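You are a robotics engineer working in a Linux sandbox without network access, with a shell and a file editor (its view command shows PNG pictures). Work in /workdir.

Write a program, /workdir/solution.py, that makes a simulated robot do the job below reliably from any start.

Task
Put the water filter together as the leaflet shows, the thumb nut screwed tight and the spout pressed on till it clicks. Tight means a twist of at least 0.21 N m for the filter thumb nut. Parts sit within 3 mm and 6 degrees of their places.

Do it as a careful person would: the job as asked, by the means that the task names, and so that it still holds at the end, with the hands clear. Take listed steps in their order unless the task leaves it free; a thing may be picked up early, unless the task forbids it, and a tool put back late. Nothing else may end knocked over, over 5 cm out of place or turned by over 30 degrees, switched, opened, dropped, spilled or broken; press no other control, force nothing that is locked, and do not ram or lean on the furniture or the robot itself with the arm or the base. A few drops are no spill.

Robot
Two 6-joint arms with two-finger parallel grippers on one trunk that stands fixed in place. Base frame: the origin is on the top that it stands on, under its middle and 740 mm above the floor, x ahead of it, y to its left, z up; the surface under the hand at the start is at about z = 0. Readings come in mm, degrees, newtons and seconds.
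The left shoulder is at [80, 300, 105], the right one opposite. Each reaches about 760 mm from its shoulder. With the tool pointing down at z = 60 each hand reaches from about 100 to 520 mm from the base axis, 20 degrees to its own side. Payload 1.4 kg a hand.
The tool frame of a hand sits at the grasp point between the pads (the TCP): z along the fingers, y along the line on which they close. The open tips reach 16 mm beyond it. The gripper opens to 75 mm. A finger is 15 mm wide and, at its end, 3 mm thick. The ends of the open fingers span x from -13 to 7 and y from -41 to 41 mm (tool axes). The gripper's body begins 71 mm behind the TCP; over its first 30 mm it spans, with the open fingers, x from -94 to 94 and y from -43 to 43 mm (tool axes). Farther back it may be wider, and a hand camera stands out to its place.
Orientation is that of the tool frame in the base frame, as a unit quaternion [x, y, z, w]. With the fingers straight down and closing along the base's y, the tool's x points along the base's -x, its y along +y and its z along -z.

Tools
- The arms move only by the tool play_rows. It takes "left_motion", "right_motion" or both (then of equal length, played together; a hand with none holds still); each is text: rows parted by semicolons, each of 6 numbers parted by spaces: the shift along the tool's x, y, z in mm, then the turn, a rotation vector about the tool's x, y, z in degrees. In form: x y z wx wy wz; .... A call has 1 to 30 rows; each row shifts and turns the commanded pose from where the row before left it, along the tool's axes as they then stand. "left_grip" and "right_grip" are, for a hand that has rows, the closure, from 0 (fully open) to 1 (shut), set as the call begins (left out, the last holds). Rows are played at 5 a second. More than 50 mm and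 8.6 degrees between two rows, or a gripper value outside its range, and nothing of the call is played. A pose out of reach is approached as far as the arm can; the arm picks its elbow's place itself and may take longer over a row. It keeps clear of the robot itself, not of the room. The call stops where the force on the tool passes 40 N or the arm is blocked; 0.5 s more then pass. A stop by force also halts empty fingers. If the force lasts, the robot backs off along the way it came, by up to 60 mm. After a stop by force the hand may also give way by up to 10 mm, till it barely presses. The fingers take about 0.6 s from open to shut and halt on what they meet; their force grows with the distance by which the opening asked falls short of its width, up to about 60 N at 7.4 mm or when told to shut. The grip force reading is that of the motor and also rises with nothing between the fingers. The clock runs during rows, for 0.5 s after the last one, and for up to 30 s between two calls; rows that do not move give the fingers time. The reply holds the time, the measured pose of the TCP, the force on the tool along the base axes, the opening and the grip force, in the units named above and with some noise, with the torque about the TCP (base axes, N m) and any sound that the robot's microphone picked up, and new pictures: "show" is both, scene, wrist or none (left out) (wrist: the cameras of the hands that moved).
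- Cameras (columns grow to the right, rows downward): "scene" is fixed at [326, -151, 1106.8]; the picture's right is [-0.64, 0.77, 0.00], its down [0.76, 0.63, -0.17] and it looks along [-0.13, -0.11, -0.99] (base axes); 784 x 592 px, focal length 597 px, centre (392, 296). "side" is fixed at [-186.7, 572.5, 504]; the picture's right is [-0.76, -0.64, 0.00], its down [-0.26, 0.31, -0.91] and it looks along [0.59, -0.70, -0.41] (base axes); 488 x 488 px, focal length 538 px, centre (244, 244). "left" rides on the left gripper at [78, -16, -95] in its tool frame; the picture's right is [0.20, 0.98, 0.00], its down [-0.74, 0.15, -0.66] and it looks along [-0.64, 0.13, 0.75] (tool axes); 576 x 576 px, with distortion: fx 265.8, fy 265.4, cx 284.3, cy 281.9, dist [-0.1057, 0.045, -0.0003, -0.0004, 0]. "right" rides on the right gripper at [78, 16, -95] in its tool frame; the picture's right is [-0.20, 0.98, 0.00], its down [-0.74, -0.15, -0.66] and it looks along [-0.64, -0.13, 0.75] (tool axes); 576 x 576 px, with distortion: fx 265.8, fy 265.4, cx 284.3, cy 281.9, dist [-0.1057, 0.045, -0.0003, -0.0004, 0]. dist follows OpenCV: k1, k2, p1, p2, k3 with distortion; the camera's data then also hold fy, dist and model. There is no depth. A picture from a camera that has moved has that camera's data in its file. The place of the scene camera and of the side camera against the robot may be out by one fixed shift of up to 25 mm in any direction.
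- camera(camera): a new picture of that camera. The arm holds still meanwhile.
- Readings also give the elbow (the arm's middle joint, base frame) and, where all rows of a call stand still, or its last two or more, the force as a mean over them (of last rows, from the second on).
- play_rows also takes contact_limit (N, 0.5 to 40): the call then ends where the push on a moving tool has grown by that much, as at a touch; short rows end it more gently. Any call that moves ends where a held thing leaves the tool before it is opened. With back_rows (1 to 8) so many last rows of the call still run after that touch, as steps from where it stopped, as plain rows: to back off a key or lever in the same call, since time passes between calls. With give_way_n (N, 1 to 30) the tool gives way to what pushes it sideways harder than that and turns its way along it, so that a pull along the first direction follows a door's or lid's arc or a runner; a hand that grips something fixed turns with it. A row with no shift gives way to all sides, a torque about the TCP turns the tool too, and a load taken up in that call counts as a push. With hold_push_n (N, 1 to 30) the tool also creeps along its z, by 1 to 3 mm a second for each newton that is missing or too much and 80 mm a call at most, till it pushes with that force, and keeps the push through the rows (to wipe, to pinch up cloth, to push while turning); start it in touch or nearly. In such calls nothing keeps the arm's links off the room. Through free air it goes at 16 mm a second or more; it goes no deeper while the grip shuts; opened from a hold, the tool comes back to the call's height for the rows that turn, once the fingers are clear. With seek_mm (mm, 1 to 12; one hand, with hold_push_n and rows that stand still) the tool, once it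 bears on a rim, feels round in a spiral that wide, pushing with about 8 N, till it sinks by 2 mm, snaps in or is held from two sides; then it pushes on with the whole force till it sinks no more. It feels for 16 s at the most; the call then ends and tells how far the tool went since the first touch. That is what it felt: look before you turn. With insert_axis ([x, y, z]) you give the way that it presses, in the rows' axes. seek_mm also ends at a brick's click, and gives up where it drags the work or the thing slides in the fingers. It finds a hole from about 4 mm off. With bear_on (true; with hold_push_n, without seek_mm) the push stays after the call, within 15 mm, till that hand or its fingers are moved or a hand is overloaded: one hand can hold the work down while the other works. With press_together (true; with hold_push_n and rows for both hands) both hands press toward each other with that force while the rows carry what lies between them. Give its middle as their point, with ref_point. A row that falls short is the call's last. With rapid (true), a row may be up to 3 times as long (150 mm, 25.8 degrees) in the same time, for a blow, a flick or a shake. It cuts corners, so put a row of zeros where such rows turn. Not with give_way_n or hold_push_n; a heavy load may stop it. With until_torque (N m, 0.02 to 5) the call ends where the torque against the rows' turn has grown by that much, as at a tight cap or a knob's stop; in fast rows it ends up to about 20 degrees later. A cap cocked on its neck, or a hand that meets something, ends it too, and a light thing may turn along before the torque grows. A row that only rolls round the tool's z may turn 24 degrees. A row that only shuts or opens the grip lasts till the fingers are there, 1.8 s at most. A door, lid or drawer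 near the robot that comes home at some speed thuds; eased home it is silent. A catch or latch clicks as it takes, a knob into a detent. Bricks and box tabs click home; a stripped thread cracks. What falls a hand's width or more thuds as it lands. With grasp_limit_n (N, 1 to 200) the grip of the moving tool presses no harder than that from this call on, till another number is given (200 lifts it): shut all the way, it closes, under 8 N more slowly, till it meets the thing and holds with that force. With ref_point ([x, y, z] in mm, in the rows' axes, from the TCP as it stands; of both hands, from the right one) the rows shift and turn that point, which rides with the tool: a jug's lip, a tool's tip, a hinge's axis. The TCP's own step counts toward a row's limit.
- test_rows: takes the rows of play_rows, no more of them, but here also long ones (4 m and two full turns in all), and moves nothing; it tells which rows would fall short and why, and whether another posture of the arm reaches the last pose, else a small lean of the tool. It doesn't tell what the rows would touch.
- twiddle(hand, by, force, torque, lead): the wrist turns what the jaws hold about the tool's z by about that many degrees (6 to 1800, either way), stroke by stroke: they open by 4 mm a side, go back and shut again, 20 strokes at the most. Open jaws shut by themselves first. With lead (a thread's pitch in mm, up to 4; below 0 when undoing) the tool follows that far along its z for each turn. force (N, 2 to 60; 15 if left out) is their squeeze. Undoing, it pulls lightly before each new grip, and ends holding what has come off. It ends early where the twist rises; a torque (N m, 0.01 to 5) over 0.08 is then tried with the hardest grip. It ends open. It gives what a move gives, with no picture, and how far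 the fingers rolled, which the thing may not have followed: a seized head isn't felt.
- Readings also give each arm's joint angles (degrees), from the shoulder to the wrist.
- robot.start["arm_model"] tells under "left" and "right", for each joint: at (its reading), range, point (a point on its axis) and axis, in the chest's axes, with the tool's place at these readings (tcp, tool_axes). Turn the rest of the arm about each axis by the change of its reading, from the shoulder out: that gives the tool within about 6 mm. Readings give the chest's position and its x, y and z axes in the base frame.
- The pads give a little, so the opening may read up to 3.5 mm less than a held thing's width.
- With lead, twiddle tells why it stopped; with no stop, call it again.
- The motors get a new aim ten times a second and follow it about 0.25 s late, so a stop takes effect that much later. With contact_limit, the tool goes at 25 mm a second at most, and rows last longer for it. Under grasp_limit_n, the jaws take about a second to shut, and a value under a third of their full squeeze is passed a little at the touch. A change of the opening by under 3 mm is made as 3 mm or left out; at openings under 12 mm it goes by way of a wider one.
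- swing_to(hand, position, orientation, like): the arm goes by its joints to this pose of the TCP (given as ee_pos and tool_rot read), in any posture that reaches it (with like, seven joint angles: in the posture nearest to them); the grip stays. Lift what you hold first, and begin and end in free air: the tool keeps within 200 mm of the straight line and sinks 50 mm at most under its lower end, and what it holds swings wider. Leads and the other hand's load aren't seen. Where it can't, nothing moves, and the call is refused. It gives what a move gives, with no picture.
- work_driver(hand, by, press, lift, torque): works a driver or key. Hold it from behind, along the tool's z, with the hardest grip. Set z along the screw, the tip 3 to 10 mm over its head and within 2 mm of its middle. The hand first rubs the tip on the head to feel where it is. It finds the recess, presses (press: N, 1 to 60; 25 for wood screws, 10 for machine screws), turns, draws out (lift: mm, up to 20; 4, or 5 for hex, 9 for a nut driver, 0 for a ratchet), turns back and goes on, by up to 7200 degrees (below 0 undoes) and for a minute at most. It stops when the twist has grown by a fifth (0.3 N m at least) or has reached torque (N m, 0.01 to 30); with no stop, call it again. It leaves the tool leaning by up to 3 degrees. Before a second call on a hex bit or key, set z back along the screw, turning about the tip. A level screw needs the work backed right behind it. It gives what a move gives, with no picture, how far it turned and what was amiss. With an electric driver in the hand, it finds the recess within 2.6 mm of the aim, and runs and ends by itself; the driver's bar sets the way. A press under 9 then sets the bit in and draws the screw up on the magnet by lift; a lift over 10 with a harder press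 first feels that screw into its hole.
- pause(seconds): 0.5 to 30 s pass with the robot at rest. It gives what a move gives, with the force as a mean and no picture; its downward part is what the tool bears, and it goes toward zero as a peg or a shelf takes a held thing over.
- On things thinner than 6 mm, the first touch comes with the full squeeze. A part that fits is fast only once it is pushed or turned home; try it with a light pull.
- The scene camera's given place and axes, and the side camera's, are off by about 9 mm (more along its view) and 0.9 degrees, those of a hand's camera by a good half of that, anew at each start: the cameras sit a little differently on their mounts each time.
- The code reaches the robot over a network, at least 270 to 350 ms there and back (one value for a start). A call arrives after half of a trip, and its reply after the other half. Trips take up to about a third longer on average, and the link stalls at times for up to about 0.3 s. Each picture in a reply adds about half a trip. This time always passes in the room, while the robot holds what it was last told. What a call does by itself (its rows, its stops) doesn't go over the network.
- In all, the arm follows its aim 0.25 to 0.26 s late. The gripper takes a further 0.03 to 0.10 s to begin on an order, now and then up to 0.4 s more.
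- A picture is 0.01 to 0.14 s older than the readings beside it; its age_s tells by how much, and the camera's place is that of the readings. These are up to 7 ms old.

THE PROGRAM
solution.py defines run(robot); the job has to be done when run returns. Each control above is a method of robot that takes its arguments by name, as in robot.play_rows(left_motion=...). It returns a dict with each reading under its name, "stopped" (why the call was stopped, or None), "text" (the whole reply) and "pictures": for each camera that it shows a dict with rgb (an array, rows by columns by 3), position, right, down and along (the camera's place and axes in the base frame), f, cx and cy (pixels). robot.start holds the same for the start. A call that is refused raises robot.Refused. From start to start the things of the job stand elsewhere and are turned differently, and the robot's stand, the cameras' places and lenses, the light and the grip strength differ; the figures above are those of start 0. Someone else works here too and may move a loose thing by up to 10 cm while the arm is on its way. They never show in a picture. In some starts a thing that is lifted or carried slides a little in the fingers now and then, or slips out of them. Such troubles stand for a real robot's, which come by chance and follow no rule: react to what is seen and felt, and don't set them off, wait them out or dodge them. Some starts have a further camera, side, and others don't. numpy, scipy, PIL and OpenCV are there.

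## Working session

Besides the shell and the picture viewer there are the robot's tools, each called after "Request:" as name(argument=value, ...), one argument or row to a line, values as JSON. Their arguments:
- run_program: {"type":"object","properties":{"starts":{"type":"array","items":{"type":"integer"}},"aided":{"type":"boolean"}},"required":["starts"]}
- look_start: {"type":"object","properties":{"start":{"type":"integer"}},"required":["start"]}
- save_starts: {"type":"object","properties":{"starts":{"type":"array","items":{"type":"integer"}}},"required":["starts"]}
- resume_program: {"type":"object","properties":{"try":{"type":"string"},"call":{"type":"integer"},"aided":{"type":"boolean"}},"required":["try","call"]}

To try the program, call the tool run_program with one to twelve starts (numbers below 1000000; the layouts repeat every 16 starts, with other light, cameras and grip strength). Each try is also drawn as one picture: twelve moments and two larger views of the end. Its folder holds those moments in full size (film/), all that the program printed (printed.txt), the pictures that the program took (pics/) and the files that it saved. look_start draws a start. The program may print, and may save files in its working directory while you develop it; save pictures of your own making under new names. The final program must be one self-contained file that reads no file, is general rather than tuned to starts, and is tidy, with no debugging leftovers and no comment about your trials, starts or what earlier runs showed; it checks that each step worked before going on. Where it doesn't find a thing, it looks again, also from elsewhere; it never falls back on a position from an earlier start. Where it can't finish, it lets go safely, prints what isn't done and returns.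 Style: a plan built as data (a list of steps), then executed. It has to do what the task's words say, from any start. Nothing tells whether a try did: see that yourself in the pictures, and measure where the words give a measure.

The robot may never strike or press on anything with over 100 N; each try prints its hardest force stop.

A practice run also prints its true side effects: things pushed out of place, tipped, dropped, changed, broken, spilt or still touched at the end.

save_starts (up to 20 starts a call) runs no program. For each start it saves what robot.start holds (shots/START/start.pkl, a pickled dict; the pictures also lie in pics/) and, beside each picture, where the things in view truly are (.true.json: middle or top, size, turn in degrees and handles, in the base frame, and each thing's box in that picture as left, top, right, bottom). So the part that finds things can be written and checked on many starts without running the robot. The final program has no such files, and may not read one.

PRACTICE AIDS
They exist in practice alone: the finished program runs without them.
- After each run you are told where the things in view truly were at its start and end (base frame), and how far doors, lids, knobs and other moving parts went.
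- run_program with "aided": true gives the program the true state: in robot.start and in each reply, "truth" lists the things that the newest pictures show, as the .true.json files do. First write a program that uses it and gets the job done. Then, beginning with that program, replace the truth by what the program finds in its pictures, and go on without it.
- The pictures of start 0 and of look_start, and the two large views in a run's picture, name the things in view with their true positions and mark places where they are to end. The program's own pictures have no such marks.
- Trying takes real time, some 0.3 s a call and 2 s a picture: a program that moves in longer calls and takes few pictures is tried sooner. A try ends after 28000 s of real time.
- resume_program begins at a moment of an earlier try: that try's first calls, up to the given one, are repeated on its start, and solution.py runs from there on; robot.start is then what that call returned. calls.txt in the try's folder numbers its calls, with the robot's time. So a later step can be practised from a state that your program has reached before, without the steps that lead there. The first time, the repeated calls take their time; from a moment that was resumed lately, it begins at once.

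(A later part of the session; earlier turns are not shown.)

Request:
resume_program(
  try="038_start59",
  call=186,
)

```text
start 59: the program ran to its end; ended at 754 s after 81 calls; force stops 0; side effects: none; picture: runs/043_start59/film.png
truly, at the start (base frame, mm): filter base middle [382.0, -215.0, 82.0], turned 82.0 degrees; seal ring middle [217.0, 241.0, 15.0], turned -101.0 degrees; strainer disc middle [260.0, -372.0, 17.0], turned -90.0 degrees; carbon cartridge middle [380.0, -440.0, 21.0], turned -90.0 degrees; strainer disc middle [260.0, -440.0, 17.0], turned -90.0 degrees; resin cartridge middle [380.0, -508.0, 21.0], turned -90.0 degrees; strainer disc middle [260.0, -508.0, 17.0], turned -90.0 degrees; mineral cartridge middle [380.0, -372.0, 21.0], turned -90.0 degrees; filter sleeve middle [374.0, 211.0, 64.0], turned -101.0 degrees; filter lid middle [280.0, 173.0, 14.0], turned -101.0 degrees; filter thumb nut middle [196.0, 133.0, 16.0], turned -101.0 degrees; filter spout middle [330.0, 102.0, 66.0], turned 169.0 degrees; housing tray middle [280.0, 173.0, 10.0], turned -101.0 degrees; cartridge tray middle [330.0, -440.0, 9.0], turned -90.0 degrees; filter leaflet middle [597.0, -111.0, 133.0], turned -90.0 degrees; small washing tub middle [315.0, -680.0, 45.0], turned -90.0 degrees
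truly, at the end (base frame, mm): filter base middle [382.0, -215.0, 82.0], turned 82.0 degrees; seal ring middle [380.0, -235.0, 24.0], turned -172.0 degrees; strainer disc middle [379.0, -235.0, 25.0], turned -51.0 degrees; carbon cartridge middle [380.0, -235.0, 44.0], turned -56.0 degrees; strainer disc middle [379.0, -235.0, 62.0], turned -42.0 degrees; resin cartridge middle [380.0, -235.0, 81.0], turned -43.0 degrees; strainer disc middle [380.0, -235.0, 99.0], turned -33.0 degrees; mineral cartridge middle [379.0, -236.0, 118.0], turned -59.0 degrees; filter sleeve middle [379.0, -236.0, 84.0], turned -122.0 degrees; filter lid middle [379.0, -236.0, 144.0], turned -158.0 degrees; filter thumb nut middle [195.0, 134.0, 16.0], turned -101.0 degrees; filter spout middle [326.0, 104.0, 66.0], turned 159.0 degrees; cartridge tray middle [331.0, -439.0, 9.0], turned -90.0 degrees; housing tray middle [279.0, 174.0, 10.0], turned -101.0 degrees; small washing tub middle [315.0, -680.0, 45.0], turned -90.0 degrees; small yellow t-shirt middle [326.0, -688.0, 36.0], its own corners (two of the hem, then the upper outer ends) [[301.0, -736.0, 5.0], [309.0, -668.0, 5.0], [294.0, -604.0, 5.0], [367.0, -733.0, 5.0]], the middle of its top edge [344.0, -628.0, 40.0], 19% lying open
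gap 54.7 [ 375.4 -234.8  277.3]
fit the sleeve: the sleeve does not go over the cartridges
```

```bash
cd /workdir && cut -c1-150 runs/043_start59/log.txt | grep -v "slid?" | sed 's/ sd \[[^]]*\]//; s/jump \[[^]]*\]//' | head -62
```

```text
gap 54.7 [ 375.4 -234.8  277.3]
== step 8 fit the sleeve call 168
   look 56 c170 r  mi8 SL3
   to 172.0 c171 [ -5.2  -2.8 168.9] tilt [ 1.6 -0.2] F [4.  1.3 3.5]
   look 57 c172 r  ba9 mi8 re7 SL3
   to settled c175 [ -4.2  -5.7 167.7] tilt [1.4 0.9] F [1.  0.8 0.7]
   to 155.0 c176 [ -0.6  -1.3 155.2] tilt [ 1.6 -0.9] F [4.1 1.1 2.7]
   look 58 c177 r  ba7 mi6 re7 di9 SL1
   to 124.0 c178 [ -0.8  -1.6 139.8] tilt [-2.6 -1.3] F [1.5 0.1 2. ]
   to 145.841390474066 c179 [ -5.4  -3.9 148.2] tilt [-0.2  0.3] F [-2.2  1.1 -4.7]
   look 59 c180 r  ba7 mi8 re8 di8 SL2
   to 124.0 c181 [  4.3  -1.7 128.2] tilt [-0.7 -1. ] F [2.7 1.7 2.8]
   look 60 c183 r  mi8 SL3
   sleeve is [ 8.2  8.9 -2.8 -0.  -0.   0. ]
fit the sleeve: the sleeve does not go over the cartridges
   look 61 c194 l  tr8 li9 sp6
   spotted sleeve 0.42 [ 74.3 289.2  27.3] -5
   look 62 c197 l  tr10 li10 nu9
   look 63 c201 r  tr9 nu8 SL3
   spotted sleeve 0.36 [407.2 213.9  32.6] -124
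   look 64 c205 r  tr8 li9 nu9 sp8
   choose sleeve [ -6.5 -10.   -7.3 -16.1  -7.6 -16.1   3.3 -16.2  -3.8  -9.9  -7.6   5.1 -29.2 -16.7 -33.3 -18.7]
   look 65 c207 r  tr9 li10 sl7 sp6
   look 66 c209 r  tr10 li10 sl7 sp7
   at [-0.8 -0.1 -0.7 -1.1 -0.9  0.1]
   gap 55.7
   look 67 c213 r  tr10 li10 sl5 sp7
   in hand [-4.6 -0.4 -4.5 -1.  -1.4  0.9] [-29.1 -49.4]
   look 68 c216 r  ba8 tr9 mi6 re8 di8 RI4 DI5 SL4
   to 172.0 c217 [ -1.1   0.3 171.2] tilt [ 0.4 -0.3] F [-2.1 -1.4 -2.1]
   look 69 c218 r  ba8 tr9 mi6 re8 RI4 DI5 SL5
   to settled c219 [ -0.5   0.3 169.5] tilt [ 0.5 -0.2] F [-1.2 -0.5 -0.2]
   to 155.0 c220 [  0.6   0.3 154.1] tilt [ 0.2 -0.6] F [-1.7 -1.5 -1.1]
   look 70 c221 r  ba8 tr10 MI5 re8 RI4 SL4
   to 124.0 c222 [ -2.4   2.4 118.6] tilt [ 0.6 -1.6] F [-0.3 -1.1 -0.7]
   to 27.0 c223 [ 0.9 -0.6 30.6] tilt [-0.5  0.5] F [-4.7 -0.2  0.2]
   look 71 c226 r  ba8 tr10 mi6 RE1 DI2 RI2 sl6
   look 72 c228 r  ba7 tr10 mi9 re6 di9 ri7 di6 di7 ca6 sl6
   veil 0.74 [-149.8  -29.2  291.1]
   seat True 0.61 [-0.7 -0.1 26.1]
saved p8 at call 228
== step 9 fit the lid call 228
   choose lid [-16.1 -16.1 -16.1 -16.1   5.3   7.5   6.1   5.3]
   look 73 c230 r  tr10 li10 nu9 sp6
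   look 74 c232 r  tr9 li10 nu8 SP6
   at [-0.3 -0.7 -1.2  0.1  0.8 -2.2]
   gap 56.4
   look 75 c237 r  tr10 li8 nu8 SP6
   in hand [-1.1 -0.  -0.2 -0.3 -0.7 -2.6] [0.2 0.2]
   look 76 c239 r  ba7 tr10 mi9 re6 di8 ri7 DI5 di7 li8 CA5 sl7
   to 172.0 c240 [ -0.1  -0.3 173.1] tilt [ 0.7 -0. ] F [2.8 0.5 2.2]
   look 77 c241 r  ba7 tr10 mi8 re6 di8 ri6 DI5 DI6 li8 CA4 sl6
   to settled c242 [  0.   -0.5 168. ] tilt [0.9 0.1] F [1.9 0.2 2.8]
   to 155.0 c243 [  0.1  -0.5 154.2] tilt [1.5 0. ] F [2.8 0.4 1.9]
   look 78 c244 r  ba7 tr10 mi7 re7 di9 ri7 DI4 di7 li8 CA5 sl6
   to 137.0 c245 [  0.2  -0.6 137.1] tilt [-0.  0.] F [ 4.8 -0.3  2.6]
   look 79 c248 r  ba7 tr10 MI7 re6 di8 ri6 DI5 di7 li10 CA4 sl6
   seat True 0.95 [ -0.2   0.2 135.6]
saved p9 at call 248
```

```bash
cd /workdir && for r in runs/0{2[5-9],3[0-9]}_start*; do [ -f $r/log.txt ] && grep -q "== step 8" $r/log.txt && echo -n "$(basename $r | sed 's/_start/:/') $(awk '/== step 8/,/== step 9/' $r/log.txt | awk '/   gap/{s=""} /look/{match($0,/(sl|SL)[0-9]+/); s=s" "substr($0,RSTART,RLENGTH)} END{print s}') | "; done; echo; python3 - <<'EOF'
import cv2,numpy as np,glob
ims=[cv2.imread(glob.glob('/workdir/runs/043_start59/o%03d*'%n)[0])[480:1152,440:760] for n in (56,57,58,59,60)]
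cv2.imwrite('/workdir/v/a.png',np.hstack(ims))
EOF
```

```text
026:0  SL5 SL5 sl7 sl6 SL5 sl8 sl9 sl8 sl8 sl9 sl9 sl8 sl7 sl8 sl9 sl8 sl8 sl7 sl8 sl8 sl8 sl8 sl8 sl8 sl6 sl8 sl7 sl7 sl7 sl6 sl7 sl7 | 026:4  sl6 sl6 sl6 sl7 sl6 sl6 sl6 sl6 SL5 sl6 sl8 sl8 sl8 sl9 sl9 sl8 sl9 sl8 sl9 sl9 sl8 sl8 sl8 sl9 sl8 | 026:7  sl9 sl8 sl7 sl7 sl8 | 028:0  sl6 sl6 sl6 sl7 sl7 | 028:1  sl5 sl7 sl6 sl7 sl7 | 028:2  sl6 sl6 sl6 sl7 sl8 | 028:3  sl6 sl6 sl7 sl7 sl7 | 028:4  sl7 sl8 sl8 sl8 sl7 | 028:5  SL4 SL4 SL3 sl6 sl6 | 028:6  sl6 sl6 SL5 SL5 sl7 | 028:8  sl7 sl7 sl7 sl6 sl8 | 029:10  SL4 SL5 SL5 SL5 sl6 | 029:11  sl6 sl5 sl8 sl7 sl7 | 029:12  sl6 sl7 sl6 sl6 sl7 | 029:13  SL5 sl7 sl7 SL5 sl8 | 029:14  SL5 sl6 sl6 sl7 sl7 | 029:15  sl7 sl6 sl7 sl6 sl7 | 029:2  sl6 sl7 sl7 sl8 sl7 | 029:4  SL5 SL5 SL4 SL5 sl7 | 029:6  sl6 SL5 sl6 sl6 sl7 | 029:9  sl7 sl7 sl6 sl7 sl6 | 030:16  sl6 sl6 sl6 sl6 sl6 | 031:32  SL4 SL4 SL4 SL4 sl6 | 031:33  sl6 sl6 sl6 sl6 sl6 | 031:35  sl6 sl6 sl6 sl7 sl8 | 031:36  sl8 sl7 sl7 sl7 sl7 | 031:37  sl7 sl6 sl6 sl6 sl7 | 031:39  sl6 sl8 sl8 sl8 sl7 | 031:40  SL4 sl5 sl5 sl5 sl7 | 031:41  sl6 sl6 sl7 sl7 sl7 | 031:42  SL4 sl7 sl6 sl6 sl6 | 031:43  sl6 sl6 sl7 sl7 sl7 | 033:106  sl6 sl5 sl5 sl5 sl7 | 033:111  sl7 SL4 sl5 sl6 sl6 | 033:119  SL4 sl5 sl6 sl7 sl6 | 033:20  SL4 sl4 sl5 sl6 sl6 | 033:27  sl6 sl7 sl7 sl8 sl5 | 033:38  sl7 SL3 SL3 SL4 sl6 | 033:42  SL3 sl7 sl5 SL4 sl5 | 033:44  sl6 sl6 sl5 sl6 sl6 | 033:45  sl7 sl5 sl5 sl5 sl6 | 033:46  sl5 sl5 sl4 sl5 sl7 | 033:47  SL4 sl5 sl6 sl6 sl5 | 033:50  sl5 SL4 sl6 SL5 sl6 | 037:101  sl6 sl5 sl6 sl6 sl5 | 037:103  sl5 SL4 SL5 SL4 sl7 | 037:104  sl6 SL4 SL5 sl5 sl6 | 037:108  sl7 sl6 SL4 sl4 sl7 | 039:48  sl6 SL5 SL4 sl5 sl6 | 039:59  sl6 sl5 sl6 sl7 sl6 | 
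```

View /workdir/v/a.png

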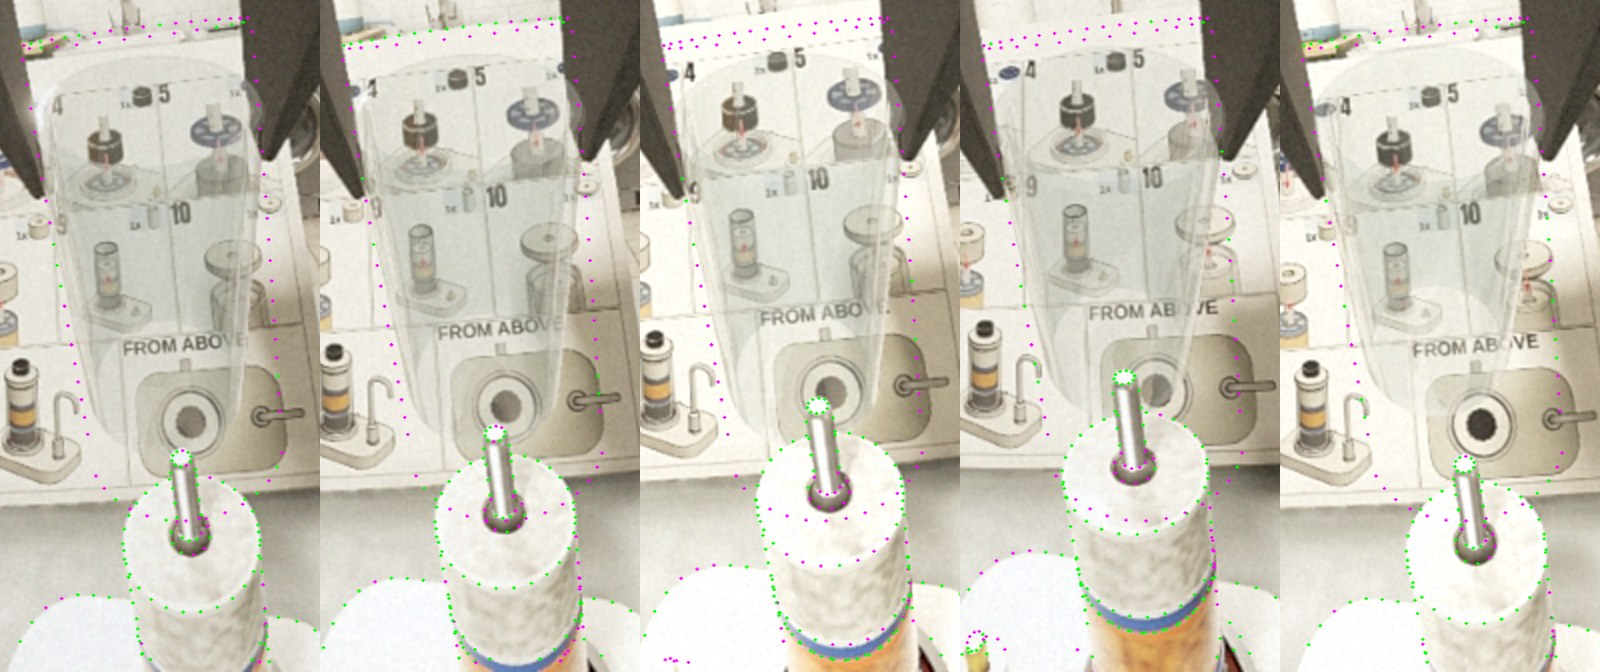

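```bash
cd /workdir && cp -r src old/src_ctx11a && wc -l src/*.py && python3 mkfinal.py && python3 lint.py && wc -l solution.py
```

```text
   151 src/a_geom.py
    63 src/b_belief.py
   115 src/c_view.py
   210 src/d_shapes.py
   233 src/e_sight.py
   228 src/f_arm.py
   330 src/g_cell.py
   675 src/h_job.py
    48 src/i_plan.py
  2053 total

2070 lines; longest 124
undefined set()
[(120, 32), (130, 0), (135, 0), (140, 0)]
2069 solution.py
```

```bash
cd /workdir && cat src/h_job.py
```

```text
# ---------------------------------------------------------------- holds

class Grip:
    """How a kind of part is held: `holds` are poses of the tool in the part's axes, best first."""

    def __init__(self, width, spare, force, holds):
        self.width, self.open, self.force, self.holds = width, min(width + spare, OPEN), force, holds


def pinch(axes, point, depth=11.0):
    """The tool's pose with a point between the pads, `depth` beyond the TCP."""
    return Pose(axes, np.asarray(point, float) - axes @ [(depth - 15.0) / 2.0, 0.0, depth])


def round_grip(width, force, z, leans, depth=11.0):
    return Grip(width, 16.0, force, [pinch(attitude(0.0, lean), [0.0, 0.0, z], depth) for lean in leans])


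def ring_holds(leans, depth=13.0):
    return [pinch(turn(EY, -lean) @ attitude(yaw, 0.0), [-26.0, 0.0, 2.0], depth) for lean in leans for yaw in (90.0, -90.0)]


def spout_holds(leans, yaws=(0.0, 180.0), z=94.0):
    return [pinch(attitude(yaw, lean), [0.0, 0.0, z]) for lean in leans for yaw in yaws]


def grip_for(thing):
    return (FALLEN_GRIPS if thing.fallen else GRIPS)[thing.kind]


GRIPS = {
    "ring": Grip(4.0, 9.0, 15.0, ring_holds((25.0, 33.0, 42.0))),
    "disc": round_grip(44.0, 36.0, 4.2, (16.0, 24.0, 32.0, 40.0), 13.5),
    "sleeve": round_grip(55.5, 15.0, 85.0, (34.0, 42.0, 26.0, 50.0)),
    "lid": round_grip(59.0, 40.0, 11.0, (14.0, 22.0, 30.0, 38.0)),
    "nut": round_grip(31.0, 40.0, 12.0, (12.0, 20.0, 28.0, 36.0)),
    "spout": Grip(7.4, 20.0, 45.0, spout_holds((18.0, 26.0, 34.0, 42.0))),
    **{name + " cartridge": round_grip(44.0, 30.0, 20.0, (16.0, 24.0, 32.0, 40.0)) for name in ("carbon", "resin", "mineral")},
}
SIDE_LEANS = (56.0, -48.0, 68.0, -62.0, 85.0, -80.0, 105.0, -105.0)
FALLEN_GRIPS = {
    **{kind: round_grip(grip.width, grip.force, 0.6 * SHAPES[kind].height, SIDE_LEANS) if SHAPES[kind].postures else grip
       for kind, grip in GRIPS.items()},
    "ring": Grip(4.0, 9.0, 15.0, ring_holds((25.0, 33.0)) + ring_holds((18.0, 6.0), 14.5)),
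    "spout": Grip(7.4, 16.0, 45.0, spout_holds(SIDE_LEANS, (90.0, -90.0), 54.0)),
}
WIDE = ("ring", "sleeve")
ROD_TOP, ROD_SHOULDER = 164.0, 134.0
NIPPLE_TOP, SPOUT_SEAT = 39.0, 26.0
NUT_START, NUT_SEAT = 159.3, 152.0
SLACKS = {"sleeve": 4.0, "lid": 4.0, "nut": 3.4, "spout": 4.0}
TWIST = 0.31
PROBES = ((0.0, 0.0), (0.0, 0.0), (1.6, 0.0), (1.6, 180.0), (1.6, 90.0), (1.6, -90.0), (3.2, 0.0), (3.2, 180.0))


# ---------------------------------------------------------------- the job

class Job:
    """The steps of the work. Each checks its result and raises Trouble where that is wanting."""

    def __init__(self, cell):
        self.cell = cell
        self.base = next(thing for thing in cell.unseen + cell.things if thing.kind == "base")
        self.arm, self.source, self.taken, self.setbacks = cell.arms[0], None, None, 0
        self.fitted, self.idle_twists, self.shunned = [], [], []

    def part(self, kind):
        """The next part of a kind, searched for if need be."""
        loose = [thing for thing in self.cell.all(kind) if thing not in self.fitted]
        loose.sort(key=lambda thing: thing.standing() * (1e4 * (thing.parent is None) + 1e4 * thing.doubted
                                                         + np.linalg.norm(thing.pose.origin - self.base.pose.origin)))
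        thing = (loose + [thing for thing in self.cell.unseen if thing.kind == kind])[0]
        self.cell.hunt(thing)
        self.cell.hunt(self.base)
        return thing

    # -- choosing

    def spins(self, arm, hold, poses):
        """(cost, poses) for a round part turned about its axis; at best the hand leans outward, or comes from above."""
        toward = poses[0].axes[:, 2] if poses[0].toppled() else poses[0].origin - arm.stand
        yaw = bearing(toward) - bearing(hold.axes[:, 2])
        return [(abs(aside) / 30.0, [pose * Pose(righted(pose.axes).T @ turn(EZ, yaw + aside)) for pose in poses])
                for aside in sorted(np.arange(-120.0, 121.0, 10.0), key=abs)]

    def sources(self, thing, pose, arm, hold):
        return [(0.0, [pose])] if thing.shape.turned else self.spins(arm, hold, [pose])

    def targets(self, thing, arm, hold):
        if thing.kind == "spout":
            return [(abs(off) / 60.0, [self.base.pose * Pose(turn(EZ, off), [NIPPLE, 0.0, z]) for z in (NIPPLE_TOP + 20.0, SPOUT_SEAT)])
                    for off in sorted(np.arange(-170.0, 181.0, 10.0), key=abs)]
        return self.spins(arm, hold, [self.base.pose * Pose(None, z * EZ) for z in (ROD_TOP + 20.0, ROD_TOP - 8.0)])

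    def stance(self, thing, arm, hold, options):
        """The merit of the best of some (cost, poses of a part) for a hold, and its first pose."""
        cell, grip, best = self.cell, grip_for(thing), (-np.inf, None)
        for cost, poses in options:
            if best[0] > 8.0 - cost:
                break
            merit = min(8.0, *(cell.ease(arm, pose * hold) for pose in poses))
            if merit > -3.0:
                merit = min(merit, 4.0 + 8.0 * min(cell.clearance(arm, pose * hold, gap, [thing])
                                                   for pose in poses for gap in (grip.open, grip.width)))
            if any(np.linalg.norm((poses[0] * hold).minus(pose)) < 20.0 for pose in self.shunned):
                merit = min(merit, 1.0)
            best = max(best, (merit - cost * (merit > 0.0) * min(merit, 8.0) / 8.0, poses[0]), key=lambda pair: pair[0])
        return best

    def choose(self, thing, start, end=None):
        """The best (merit, arm, tool's pose in the part's axes) to take a part from a pose to another, or to its pin."""
        choices = []
        for arm, (rank, hold) in product(self.cell.arms, enumerate(grip_for(thing).holds)):
            merit, pose = self.stance(thing, arm, hold, self.sources(thing, start, arm, hold))
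            if merit > -3.0:
                options = self.sources(thing, end, arm, hold) if end else self.targets(thing, arm, hold)
                merit = min(merit, self.stance(thing, arm, hold, options)[0])
            choices.append((merit * (1.0 - (merit > 0.0) * min(rank, 8) / 16.0), arm, start.inverse() * pose * hold))
        note("choose", thing.kind, np.array([c[0] for c in choices]))
        return max(choices, key=lambda choice: choice[0])

    def spots(self, thing):
        """Free poses on and between the trays in which a part could be set down as it lies, nearest first."""
        cell, middle = self.cell, thing.middle()
        sides = sorted(tray.pose.origin[1] for tray in cell.all("tray"))
        places = cell.places(thing, np.mgrid[220.0:341.0:40.0, sides[0]:sides[1] + 1.0:40.0, :1.0].reshape(3, -1).T)
        balls = thing_balls(thing)
        foot = Pose(None, at_height(middle, np.min(balls[:, 2] - balls[:, 3]) - 1.0))
        for place, yaw in product(sorted(places, key=lambda place: np.linalg.norm(place - middle)),
                                  (0.0, 60.0, -60.0, 120.0, -120.0, 180.0) if thing.pose.toppled() else (0.0,)):
            move = Pose(turn(EZ, yaw), place) * foot.inverse()
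            if all(np.min(room_to(other, move(balls[:, :3])) - balls[:, 3]) > 25.0 * (other.kind not in ("tray", "ribs"))
                   for other in cell.things if other is not thing):
                yield move * thing.pose

    # -- picking

    def balk(self, pose, why):
        """Give up a grasp; the next attempt prefers another pose of the tool."""
        self.shunned.append(pose)
        raise Mishap(why)

    def approach(self, thing, arm, grasp):
        """Bring the open fingers round a part by sight."""
        cell, self.arm = self.cell, arm
        top = np.max(thing.pose(thing.shape.pieces[:, :3])[:, 2])
        clear = top - (thing.pose * grasp)([0.0, 0.0, 16.0])[2]
        for lift, move in ((clear + 45.0, cell.travel), (clear + 8.0, Arm.glide)):
            goal = thing.pose * grasp
            move(arm, cell.raised(arm, goal, goal.origin[2] + lift), grip=grip_for(thing).open)
            cell.look(arm)
            if not thing.found and not thing.parent and not thing.doubted:
                cell.look(arm)
            shifted, turned = np.linalg.norm((thing.pose * grasp).minus(goal).reshape(2, 3), axis=1)
            if thing.doubted or self.base.doubted and thing.parent or shifted > 12.0 or turned > 15.0:
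                self.balk(goal, "the %s does not show where it was" % thing.kind)
        goal = thing.pose * grasp
        arm.settle(goal, TIPS, 1.7, 0.8 if thing.pose.toppled() else 6.0)
        note("at", arm.pose.minus(goal))
        if np.linalg.norm(arm.pose(TIPS) - goal(TIPS)) > 8.0:
            self.balk(goal, "something keeps the fingers from the %s" % thing.kind)

    def seize(self, thing, grasp):
        """Shut the fingers; they centre the part and square it up between them."""
        arm, grip = self.arm, grip_for(thing)
        arm.grip(0.0, rows=8, grasp_limit_n=grip.force)
        note("gap", arm.gap)
        if not max(grip.width - 5.0, 0.8) < arm.gap < grip.width + 3.5:
            if not thing.parent:
                self.lose(thing)
            self.balk(arm.pose, "the fingers did not get the %s" % thing.kind)
        self.source, self.taken, self.setbacks = thing.pose, arm.pose, 0
        pinched = thing.pose(grasp(TIPS))
        centred = pinched - arm.pose.inverse()(pinched)[1] * arm.pose.axes[:, 1]
        yaw = arm.pose.minus(thing.pose * grasp)[5] * (thing.shape.turned or thing.pose.toppled())
        thing.put(Pose(turn(EZ, yaw), centred) * Pose(None, -pinched) * thing.pose, np.zeros(6), arm)
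        thing.loosen([0.7, 0.4, 0.6, 1.0, 1.0, 1.0] if thing.kind in FAINT else [1.0, 0.6, 0.8, 2.0, 3.0, 2.0], TIPS)
        arm.held = thing

    def take(self, thing, arm, grasp):
        self.approach(thing, arm, grasp)
        self.seize(thing, grasp)
        arm.heard = arm.other.heard = ""
        if not self.threaded(thing):
            self.cell.rise(arm, arm.pose.origin[2] + 45.0)
        self.watch()
        note("in hand", thing.local.minus(grasp.inverse()), np.degrees(thing.pose.axes[:2, 2]))

    def pick(self, thing):
        """Take a part so that it can be fitted; where no hand can do that, first lay it elsewhere."""
        for last in (False, False, True):
            if (thing.kind == "spout" or thing.fallen) and not thing.parent:
                for swing in (55.0, -55.0):
                    self.cell.inspect(thing.middle(), swing)
                self.cell.hunt(thing)
            merit, arm, grasp = self.choose(thing, thing.pose)
            if last or merit > (0.0 if thing.fallen else -3.0) or thing.parent or not self.relay(thing):
                break
            self.cell.hunt(thing)
        if merit < -3.0:
            raise Trouble("no hand can get at the %s" % thing.kind)
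        self.take(thing, arm, grasp)

    def relay(self, thing):
        """Move a part to where a hand can take it to its pin; tell whether there was such a place."""
        for spot in self.spots(thing):
            merit, arm, grasp = self.choose(thing, thing.pose, spot)
            if merit > 0.0 and self.choose(thing, spot)[0] > 2.5:
                self.take(thing, arm, grasp)
                hold = thing.local.inverse()
                self.set_down(self.stance(thing, arm, hold, self.sources(thing, spot, arm, hold))[1] * hold)
                return True
        return False

    def holding(self):
        return self.arm.held and self.arm.gap > max(grip_for(self.arm.held).width - 9.0, 0.8)

    def askew(self):
        """Whether the held part has swung far round between the pads."""
        thing = self.arm.held
        swung = self.source.inverse() * self.taken * thing.local
        return swung.axes[2, 2] < np.cos(np.radians(45.0 if thing.kind == "spout" else 15.0))

    def watch(self):
        """Look, allowing for the held part to have moved in the fingers; tell whether it shows."""
        arm, thing = self.arm, self.arm.held
        thing.loosen(np.array([0.5, 0.2, 0.5, 0.4, 1.5, 0.4]) * (0.4 if thing.kind in FAINT else 1.0), TIPS)
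        view = self.cell.look(arm)
        if not self.holding():
            raise Mishap("the %s has slipped out" % thing.kind)
        if not thing.found or thing.match < 0.7:
            self.seek_in_hand(view)
        if self.askew():
            raise Mishap("the %s has turned in the fingers" % thing.kind)
        return thing.found

    def slid_pose(self, view, angles, drop, cost):
        """The likeliest pose of the held part if it has swung between the pads and sunk by up to `drop`, at a cost a mm."""
        arm, thing, offers = self.arm, self.arm.held, []
        down = unit(arm.pose.axes[2] * [-1.0, 0.0, -1.0])
        slides = np.mgrid[-12:drop + 1:1.5, -12:13:1.5].reshape(2, -1).T @ [down, np.cross(down, EY)]
        for angle in angles:
            swung = Pose(turn(EY, angle), TIPS) * Pose(None, -TIPS) * thing.local
            axes, origins = arm.pose.axes @ swung.axes, arm.pose(swung.origin + slides)
            costs = cost * np.linalg.norm(slides, axis=1) + 0.001 * abs(angle)
            scores = likeness([view], thing.shape, axes, origins, 0.4, 108 if thing.kind in FAINT else 72) - costs
            offers.append((scores.max(), Pose(axes, origins[np.argmax(scores)])))
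        return max(offers, key=lambda offer: offer[0])[1]

    def seek_in_hand(self, view):
        """Search for the held part where it may have moved to in the fingers; keep that place if it fits much better."""
        arm, thing, belief = self.arm, self.arm.held, self.cell.belief
        before, cover, found, match = thing.local, belief.cover.copy(), thing.found, thing.match
        angles = np.arange(-15.0, 16.0, 5.0) if found else np.arange(-75.0, 76.0, 5.0)
        thing.put(self.slid_pose(view, angles, 12.0, 0.004), [1.5, 0.6, 1.5, 1.2, 3.0, 1.2], arm)
        absorb(belief, view, [thing], self.cell.things)
        note("slid?", thing.found, "%.2f -> %.2f" % (match, thing.match), thing.local.minus(before))
        needed = max(0.72, match + 0.25) if thing.kind in FAINT else max(0.62, match + 0.1)
        if thing.match < needed + 0.002 * np.linalg.norm(thing.local.minus(before)[3:]):
            thing.local, belief.cover, thing.found = before, cover, found

    # -- placing

    def axis(self, thing):
        """Where on the base a part goes, and the height of the pin that it goes onto."""
        return (NIPPLE, NIPPLE_TOP) if thing.kind == "spout" else (0.0, ROD_TOP)

    def offset(self, thing):
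        """A part's place, measured from the foot of its pin in the base's axes."""
        return self.base.pose.inverse()(thing.pose.origin) - self.axis(thing)[0] * EX

    def astride(self, thing):
        return np.linalg.norm(self.offset(thing)[:2])

    def threaded(self, thing):
        return (self.offset(thing)[2] < self.axis(thing)[1] - 2.0 and thing.pose.axes[2, 2] > np.cos(np.radians(14.0))
                and self.astride(thing) < (20.0 if thing.kind in WIDE else 6.0))

    def over(self, z, aside=0.0, axes=None):
< truncated lines 280-387 >
...     goal = Pose(self.taken.axes, self.source(middle) - self.taken.axes @ thing.local(middle))
        self.set_down(goal)

    def return_sleeve(self):
        """Stand the sleeve down again: once it has moved in the fingers it shows too faintly to be led by sight."""
        arm = self.arm
        self.lift_off()
        arm.held.put(self.slid_pose(self.cell.look(arm), np.arange(-45.0, 46.0, 3.0), 27.0, 0.001), np.ones(6), arm)
        note("sleeve is", (self.source.inverse() * self.taken * arm.held.local).minus(Pose()))
        self.put_back()

    def set_down(self, goal):
        cell, arm = self.cell, self.arm
        cell.travel(arm, cell.raised(arm, goal, goal.origin[2] + 45.0))
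        arm.glide(goal, 8.0, free=0.0)
        self.lose(self.let_go())
        cell.rise(arm)

    def lift_off(self):
        """Raise the held part clear of its pin, if it is near that."""
        thing = self.arm.held
        if self.astride(thing) < 40.0:
            bottom = thing.pose(thing.shape.pieces[:, :3])[:, 2].min()
            self.cell.rise(self.arm, self.arm.pose.origin[2] + self.axis(thing)[1] + 20.0 - bottom)

    def sleeved(self, swing):
        """Look whether the sleeve is on: it mirrors the white base, so the black cartridge looks pale behind it."""
        self.cell.hunt(self.base)
        view = self.cell.inspect(self.base.pose(70.0 * EZ), swing, self.arm)
        if not view or not self.base.found:
            return False
        front = bearing(view.eye.origin - self.base.pose.origin)
        side = np.array([22.0 * heading(front + a) + z * EZ for a in range(-40, 41, 10) for z in (-6.0, 0.0, 6.0, 11.0)])
        black, white = (view.brightness(self.cell.all(name + " cartridge")[0].middle() + side) for name in ("carbon", "mineral"))
        note("veil %.2f" % (black / white), view.eye.origin - self.base.pose.origin)
        return black > 0.64 * white

    def seated(self, thing, seat):
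        """Look whether a part lies at its height on its pin, and not caught above it."""
        cell, arm, (x, top) = self.cell, self.arm, self.axis(thing)
        self.expect(thing, seat)
        cell.rise(arm, 210.0)
        views = [cell.look(arm)]
        if thing.kind == "sleeve" and not any(map(self.sleeved, (0.0, 50.0, -50.0))):
            self.lose(thing)
            raise Mishap("the sleeve is not round the cartridges")
        for swing in (50.0, -50.0):
            if not thing.found:
                cell.hunt(self.base)
                views += filter(None, [cell.inspect(thing.middle(), swing, arm)])
        note("seat", thing.found, "%.2f" % thing.match, self.offset(thing))
        if not thing.found:
            play = 3.0 if thing.kind in WIDE else 0.7
            places = self.base.pose(np.mgrid[-2:3, -2:3, seat:top + 2.0].reshape(3, -1).T * [play, play, 1.0] + x * EX)
            scores = likeness(views, thing.shape, thing.pose.axes, places, 0.0, 90)
            note("scan", scores.max(), self.base.pose.inverse()(places[np.argmax(scores)]))
            if scores.max() < 0.3:
                self.lose(thing)
                raise Mishap("the %s is not on its pin" % thing.kind)
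            thing.put(Pose(thing.pose.axes, places[np.argmax(scores)]), [1.0, 1.0, 1.0, 2.0, 2.0, 2.0 * thing.shape.turned], self.base)
        return abs(self.offset(thing)[2] - seat) < 3.0 and self.astride(thing) < 3.5

    # -- the steps

    def survey(self):
        cell = self.cell
        for arm in cell.arms:
            cell.rise(arm)
            cell.park(arm)
        cell.overview()
        for thing in [thing for thing in cell.things + cell.unseen if thing.kind in ON_TABLE]:
            cell.hunt(thing)
        for tray in cell.all("tray"):
            matches = [tray.match for swing in (0.0, 60.0, -60.0) if cell.inspect(tray.pose.origin, swing)]
            if not tray.confirmed or max(matches, default=0.0) < 0.72:
                tray.doubt()
                raise Mishap("a tray does not show from close by")
        for thing in list(cell.unseen):
            cell.hunt(thing)
        cell.inspect(self.base.pose([20.0, 0.0, 40.0]))

    def thread(self, kind, seat):
        """Put a part onto its pin and see it down to its seat."""
        thing = self.arm.held or self.part(kind)
        if thing.parent is not self.base or not self.seated(thing, seat):
            if not self.arm.held:
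                self.pick(thing)
            slack = SLACKS.get(kind, 6.0)
            if not self.threaded(thing):
                self.carry()
                self.enter(max(self.axis(thing)[1] - 9.0, seat - 2.0), slack)
            end = seat + 3.0 if kind in ("nut", "spout") else self.lowest(seat + 1.0)
            for z in (ROD_SHOULDER - 10.0, end) if end < ROD_SHOULDER - 14.0 else (end,):
                self.slide(z, slack)
            if not self.seated(self.let_go(), seat):
                raise Mishap("the %s does not sit in its place" % kind)
        self.fitted.append(thing)

    def on_nut(self, arm, lean, angle):
        nut = self.cell.all("nut")[0]
        return pinch(attitude(bearing(self.base.pose.origin - arm.stand) + angle, lean), self.base.pose([0.0, 0.0, nut.local.origin[2] + 12.0]))

    def sweep(self):
        """The arm, its lean, and the angles between which it can turn the nut."""
        self.cell.hunt(self.base)
        choices = []
        for arm, lean in product(self.cell.arms, (12.0, 17.0, 23.0, 30.0, 38.0, 46.0)):
            ends = [next((a for a in sense * np.arange(0.0, 100.0, 4.0) if self.cell.ease(arm, self.on_nut(arm, lean, a + 4.0 * sense)) < 3.0),
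                         sense * 100.0) for sense in (1.0, -1.0)]
            choices.append((ends[0] - ends[1] - 2.0 * lean, arm, lean, *ends))
        _, arm, lean, high, low = max(choices, key=lambda choice: choice[0])
        if high - low < 40.0:
            raise Trouble("no hand can turn the nut")
        return arm, lean, high, low

    def wind_back(self, arm, lean, angle):
        """Take the open fingers round the nut to an angle, and centre them on it by sight."""
        nut, grip = self.cell.all("nut")[0], GRIPS["nut"]
        if arm is self.arm and np.linalg.norm(arm.pose(TIPS) - nut.pose([0.0, 0.0, 12.0])) < 9.0:
            now = wrap(bearing(-arm.pose.axes[:, 0]) - bearing(self.base.pose.origin - arm.stand))
            angles = np.r_[np.linspace(now, angle, int(abs(angle - now) / 17.0) + 2)[1:-1], angle - 5.0, angle - 1.5, angle]
            arm.follow([arm.aim(self.on_nut(arm, lean, a)) for a in angles], rapid=True, free=0.0)
        else:
            self.approach(nut, arm, nut.pose.inverse() * self.on_nut(arm, lean, angle))
        nut.loosen([0.1, 0.1, 0.5, 0.1, 0.1, 0.0])
        self.base.loosen(lying(0.8, 2.0))
        self.cell.look(arm)
        miss = np.linalg.norm(arm.pose(TIPS) - self.on_nut(arm, lean, angle)(TIPS))
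        note("nut", nut.found, nut.local.origin, "miss %.1f" % miss, "base", self.base.pose.origin[:2], "%.1f" % bearing(self.base.pose.axes[:, 0]))
        if self.base.doubted or miss > (grip.open - grip.width) / 2.0:
            raise Mishap("the nut is not between the fingers")
        if miss > 1.2:
            arm.glide(arm.trimmed(self.on_nut(arm, lean, angle), TIPS))

    def wind(self, arm, lean, angles, push, **options):
        """Turn the gripped nut through some angles, bearing down on it; gives the twist that is read."""
        whole = arm.follow([arm.bearing_down(arm.aim(self.on_nut(arm, lean, a)), push) for a in angles], rest=2, free=0.0, **options)
        note("wind", "%.0f" % angles[-1], "T %.2f" % arm.torque[2], "F", arm.force, "gap", arm.gap, "off", self.base.pose.inverse()(arm.pose(TIPS)))
        if arm.gap < GRIPS["nut"].width - 6.0:
            raise Mishap("the nut has left the fingers")
        return arm.torque[2] if whole else np.inf

    def idle(self):
        """The twist that is read while the nut runs free: the wrist's own friction."""
        return np.median(self.idle_twists or [0.1])

    def run_down(self):
        """Turn the nut with a light grip, stroke by stroke, till it is about to bear on the lid."""
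        nut = self.cell.all("nut")[0]
        if nut.parent is not self.base:
            self.thread("nut", NUT_START)
        elif not nut.found and not self.seated(nut, nut.local.origin[2]):
            raise Mishap("the nut is not where it was on the rod")
        arm, lean, high, low = self.sweep()
        note("sweep", arm.name, lean, high, low)
        angles = np.linspace(high, low, int((high - low) / 15.0) + 2)[1:]
        for _ in range(int(4000.0 / (high - low))):
            self.wind_back(arm, lean, high)
            left = nut.local.origin[2] - NUT_SEAT
            if left < 1.2:
                return
            twist = self.wind(arm, lean, angles, 1.5, wait=3, grip=0.0, grasp_limit_n=12.0, rapid=True, until_torque=0.25)
            arm.grip(GRIPS["nut"].open, rows=2)
            if left < 2.5 and twist > self.idle() + 0.1:
                return
            self.idle_twists.append(min(twist, 0.2))
        raise Trouble("the nut does not go down")

    def tighten(self):
        """Turn the nut on in small steps till the twist is well over what is asked; bearing down keeps the base still."""
        (arm, lean, high, low), push = self.sweep(), 12.0
        for _ in range(int(1000.0 / (high - low)) + 1):
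            self.wind_back(arm, lean, high)
            arm.grip(0.0, grasp_limit_n=45.0)
            angle, twist, stiff = high, 0.0, 0.0
            while angle > low + 6.0 and twist < TWIST and stiff < 60.0:
                step = min(24.0 if twist < 0.15 and angle < high else 12.0, angle - low)
                angle -= step
                twist = self.wind(arm, lean, angle + step * np.array([0.6, 0.2, 0.0]), push) - self.idle()
                stiff = stiff + step if twist >= 0.15 else 0.0
            self.wind(arm, lean, [angle + 1.0], 0.0)
            arm.grip(GRIPS["nut"].open)
            if twist >= TWIST or stiff >= 60.0 and twist >= TWIST - 0.04:
                print("The thumb nut is tight: %.2f N m." % twist)
                self.cell.rise(arm)
                return
            push = min(push + 5.0 * (stiff >= 60.0), 22.0)
        raise Trouble("the nut does not get tight")

    def aim_spout(self):
        """Turn the spout on its nipple till a look shows it pointing about outward; end holding it there."""
        cell, spout = self.cell, self.cell.all("spout")[0]
        holds, turns = spout_holds((12.0, 6.0, 18.0, 26.0)), ((1.0, 0.0), (0.6, 4.0), (0.3, 5.0))
        for _ in range(7):
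            cell.hunt(self.base)
            yaw, choices = bearing(spout.local.axes[:, 0]), []
            for arm, (rank, hold), (share, cost) in product(cell.arms, enumerate(holds), turns):
                poses = [self.base.pose * Pose(turn(EZ, yaw * (1.0 - k)), spout.local.origin) for k in (0.0, share / 2.0, share)]
                merit = self.stance(spout, arm, hold, [(0.0, poses)])[0]
                if merit > -3.0:
                    choices.append((min(merit, 5.0) - 0.3 * rank * (merit > 0.0) - cost, arm, hold, share))
            if not choices:
                break
            merit, arm, hold, share = max(choices, key=lambda choice: choice[0])
            note("spout yaw %.1f" % yaw, arm.name, share, merit, bearing(hold.axes[:, 2]), np.degrees(np.arccos(-hold.axes[2, 2])))
            self.approach(spout, arm, hold)
            self.seize(spout, hold)
            self.watch()
            for _ in range(2):
                self.turn_spout(yaw * (1.0 - share))
            if share == 1.0 and abs(yaw) < 12.0:
                return
            if not self.seated(self.let_go(), SPOUT_SEAT + 1.0):
                raise Mishap("the spout has come off its nipple")
        raise Trouble("the spout cannot be turned outward")

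    def turn_spout(self, yaw):
        arm, spout = self.arm, self.arm.held
        pose = self.base.pose.inverse() * spout.pose
        now = bearing(pose.axes[:, 0])
        if abs(now - yaw) > 1.2:
            yaws = np.r_[np.linspace(now, yaw, int(abs(now - yaw) / 5.0) + 2)[1:], yaw]
            arm.follow([arm.aim(self.over(pose.origin[2], axes=self.base.pose.axes @ turn(EZ, a))) for a in yaws], free=0.0)
            self.base.loosen(lying(0.5, 0.7))
            self.watch()
        note("turned", self.offset(spout), "%.1f" % bearing((self.base.pose.inverse() * spout.pose).axes[:, 0]), np.degrees(spout.pose.axes[:2, 2]), arm.force)

    def clicked(self):
        return any("snap" in arm.heard for arm in self.cell.arms)

    def press_spout(self):
        """Press the spout down harder and harder till it clicks, and see that it points outward."""
        spout = self.cell.all("spout")[0]
        if self.arm.held:
            self.expect(self.let_go(), SPOUT_SEAT + 1.0)
        if spout.parent is not self.base:
            self.thread("spout", SPOUT_SEAT + 1.0)
        if not self.clicked():
            self.aim_spout()
            arm = self.arm
            rest = arm.q + arm.bias
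            for force in np.arange(8.0, 45.0, 5.0):
                if not self.clicked() and arm.force[2] < 33.0:
                    arm.send(arm.spaced([arm.bearing_down(rest, force)]) + [arm.bearing_down(rest, force)] * 3)
                    note("press", force, arm.force, arm.torque, self.offset(spout), arm.heard)
            arm.send(arm.spaced([rest]) + [rest])
            self.let_go()
        if not self.seated(spout, SPOUT_SEAT) or not self.clicked():
            raise Mishap("the spout has not clicked home")
        note("spout", spout.found, self.offset(spout), bearing(spout.local.axes[:, 0]))
        if abs(bearing(spout.local.axes[:, 0])) > 6.0:
            raise Trouble("the spout does not point outward")

    def withdraw(self):
        for arm in self.cell.arms:
            self.cell.park(arm)

    # -- when things go wrong

    def regroup(self):
        """Get the hand into free air after a mishap; a part that is held badly or has failed often is set down."""
        arm, thing = self.arm, self.arm.held
        self.setbacks += 1
        if thing and not self.holding():
            arm.held = None
            if self.astride(thing) < 20.0:
                self.expect(thing, self.offset(thing)[2])
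            else:
                self.lose(thing)
        if not arm.held:
            arm.grip(min(arm.gap + 16.0, OPEN))
            self.cell.rise(arm)
            arm.grip(OPEN, rows=2)
        elif self.askew() or self.setbacks > 2 and not self.threaded(thing):
            self.put_back()
        elif not self.threaded(thing):
            self.lift_off()
            self.cell.rise(arm)

    def leave_off(self):
        """Let go safely and take the hands out of the way."""
        if self.holding() and not self.threaded(self.arm.held):
            self.put_back()
        self.arm.grip(min(self.arm.gap + 16.0, OPEN))
        self.arm.held = None
        self.cell.rise(self.arm)
        self.withdraw()
```

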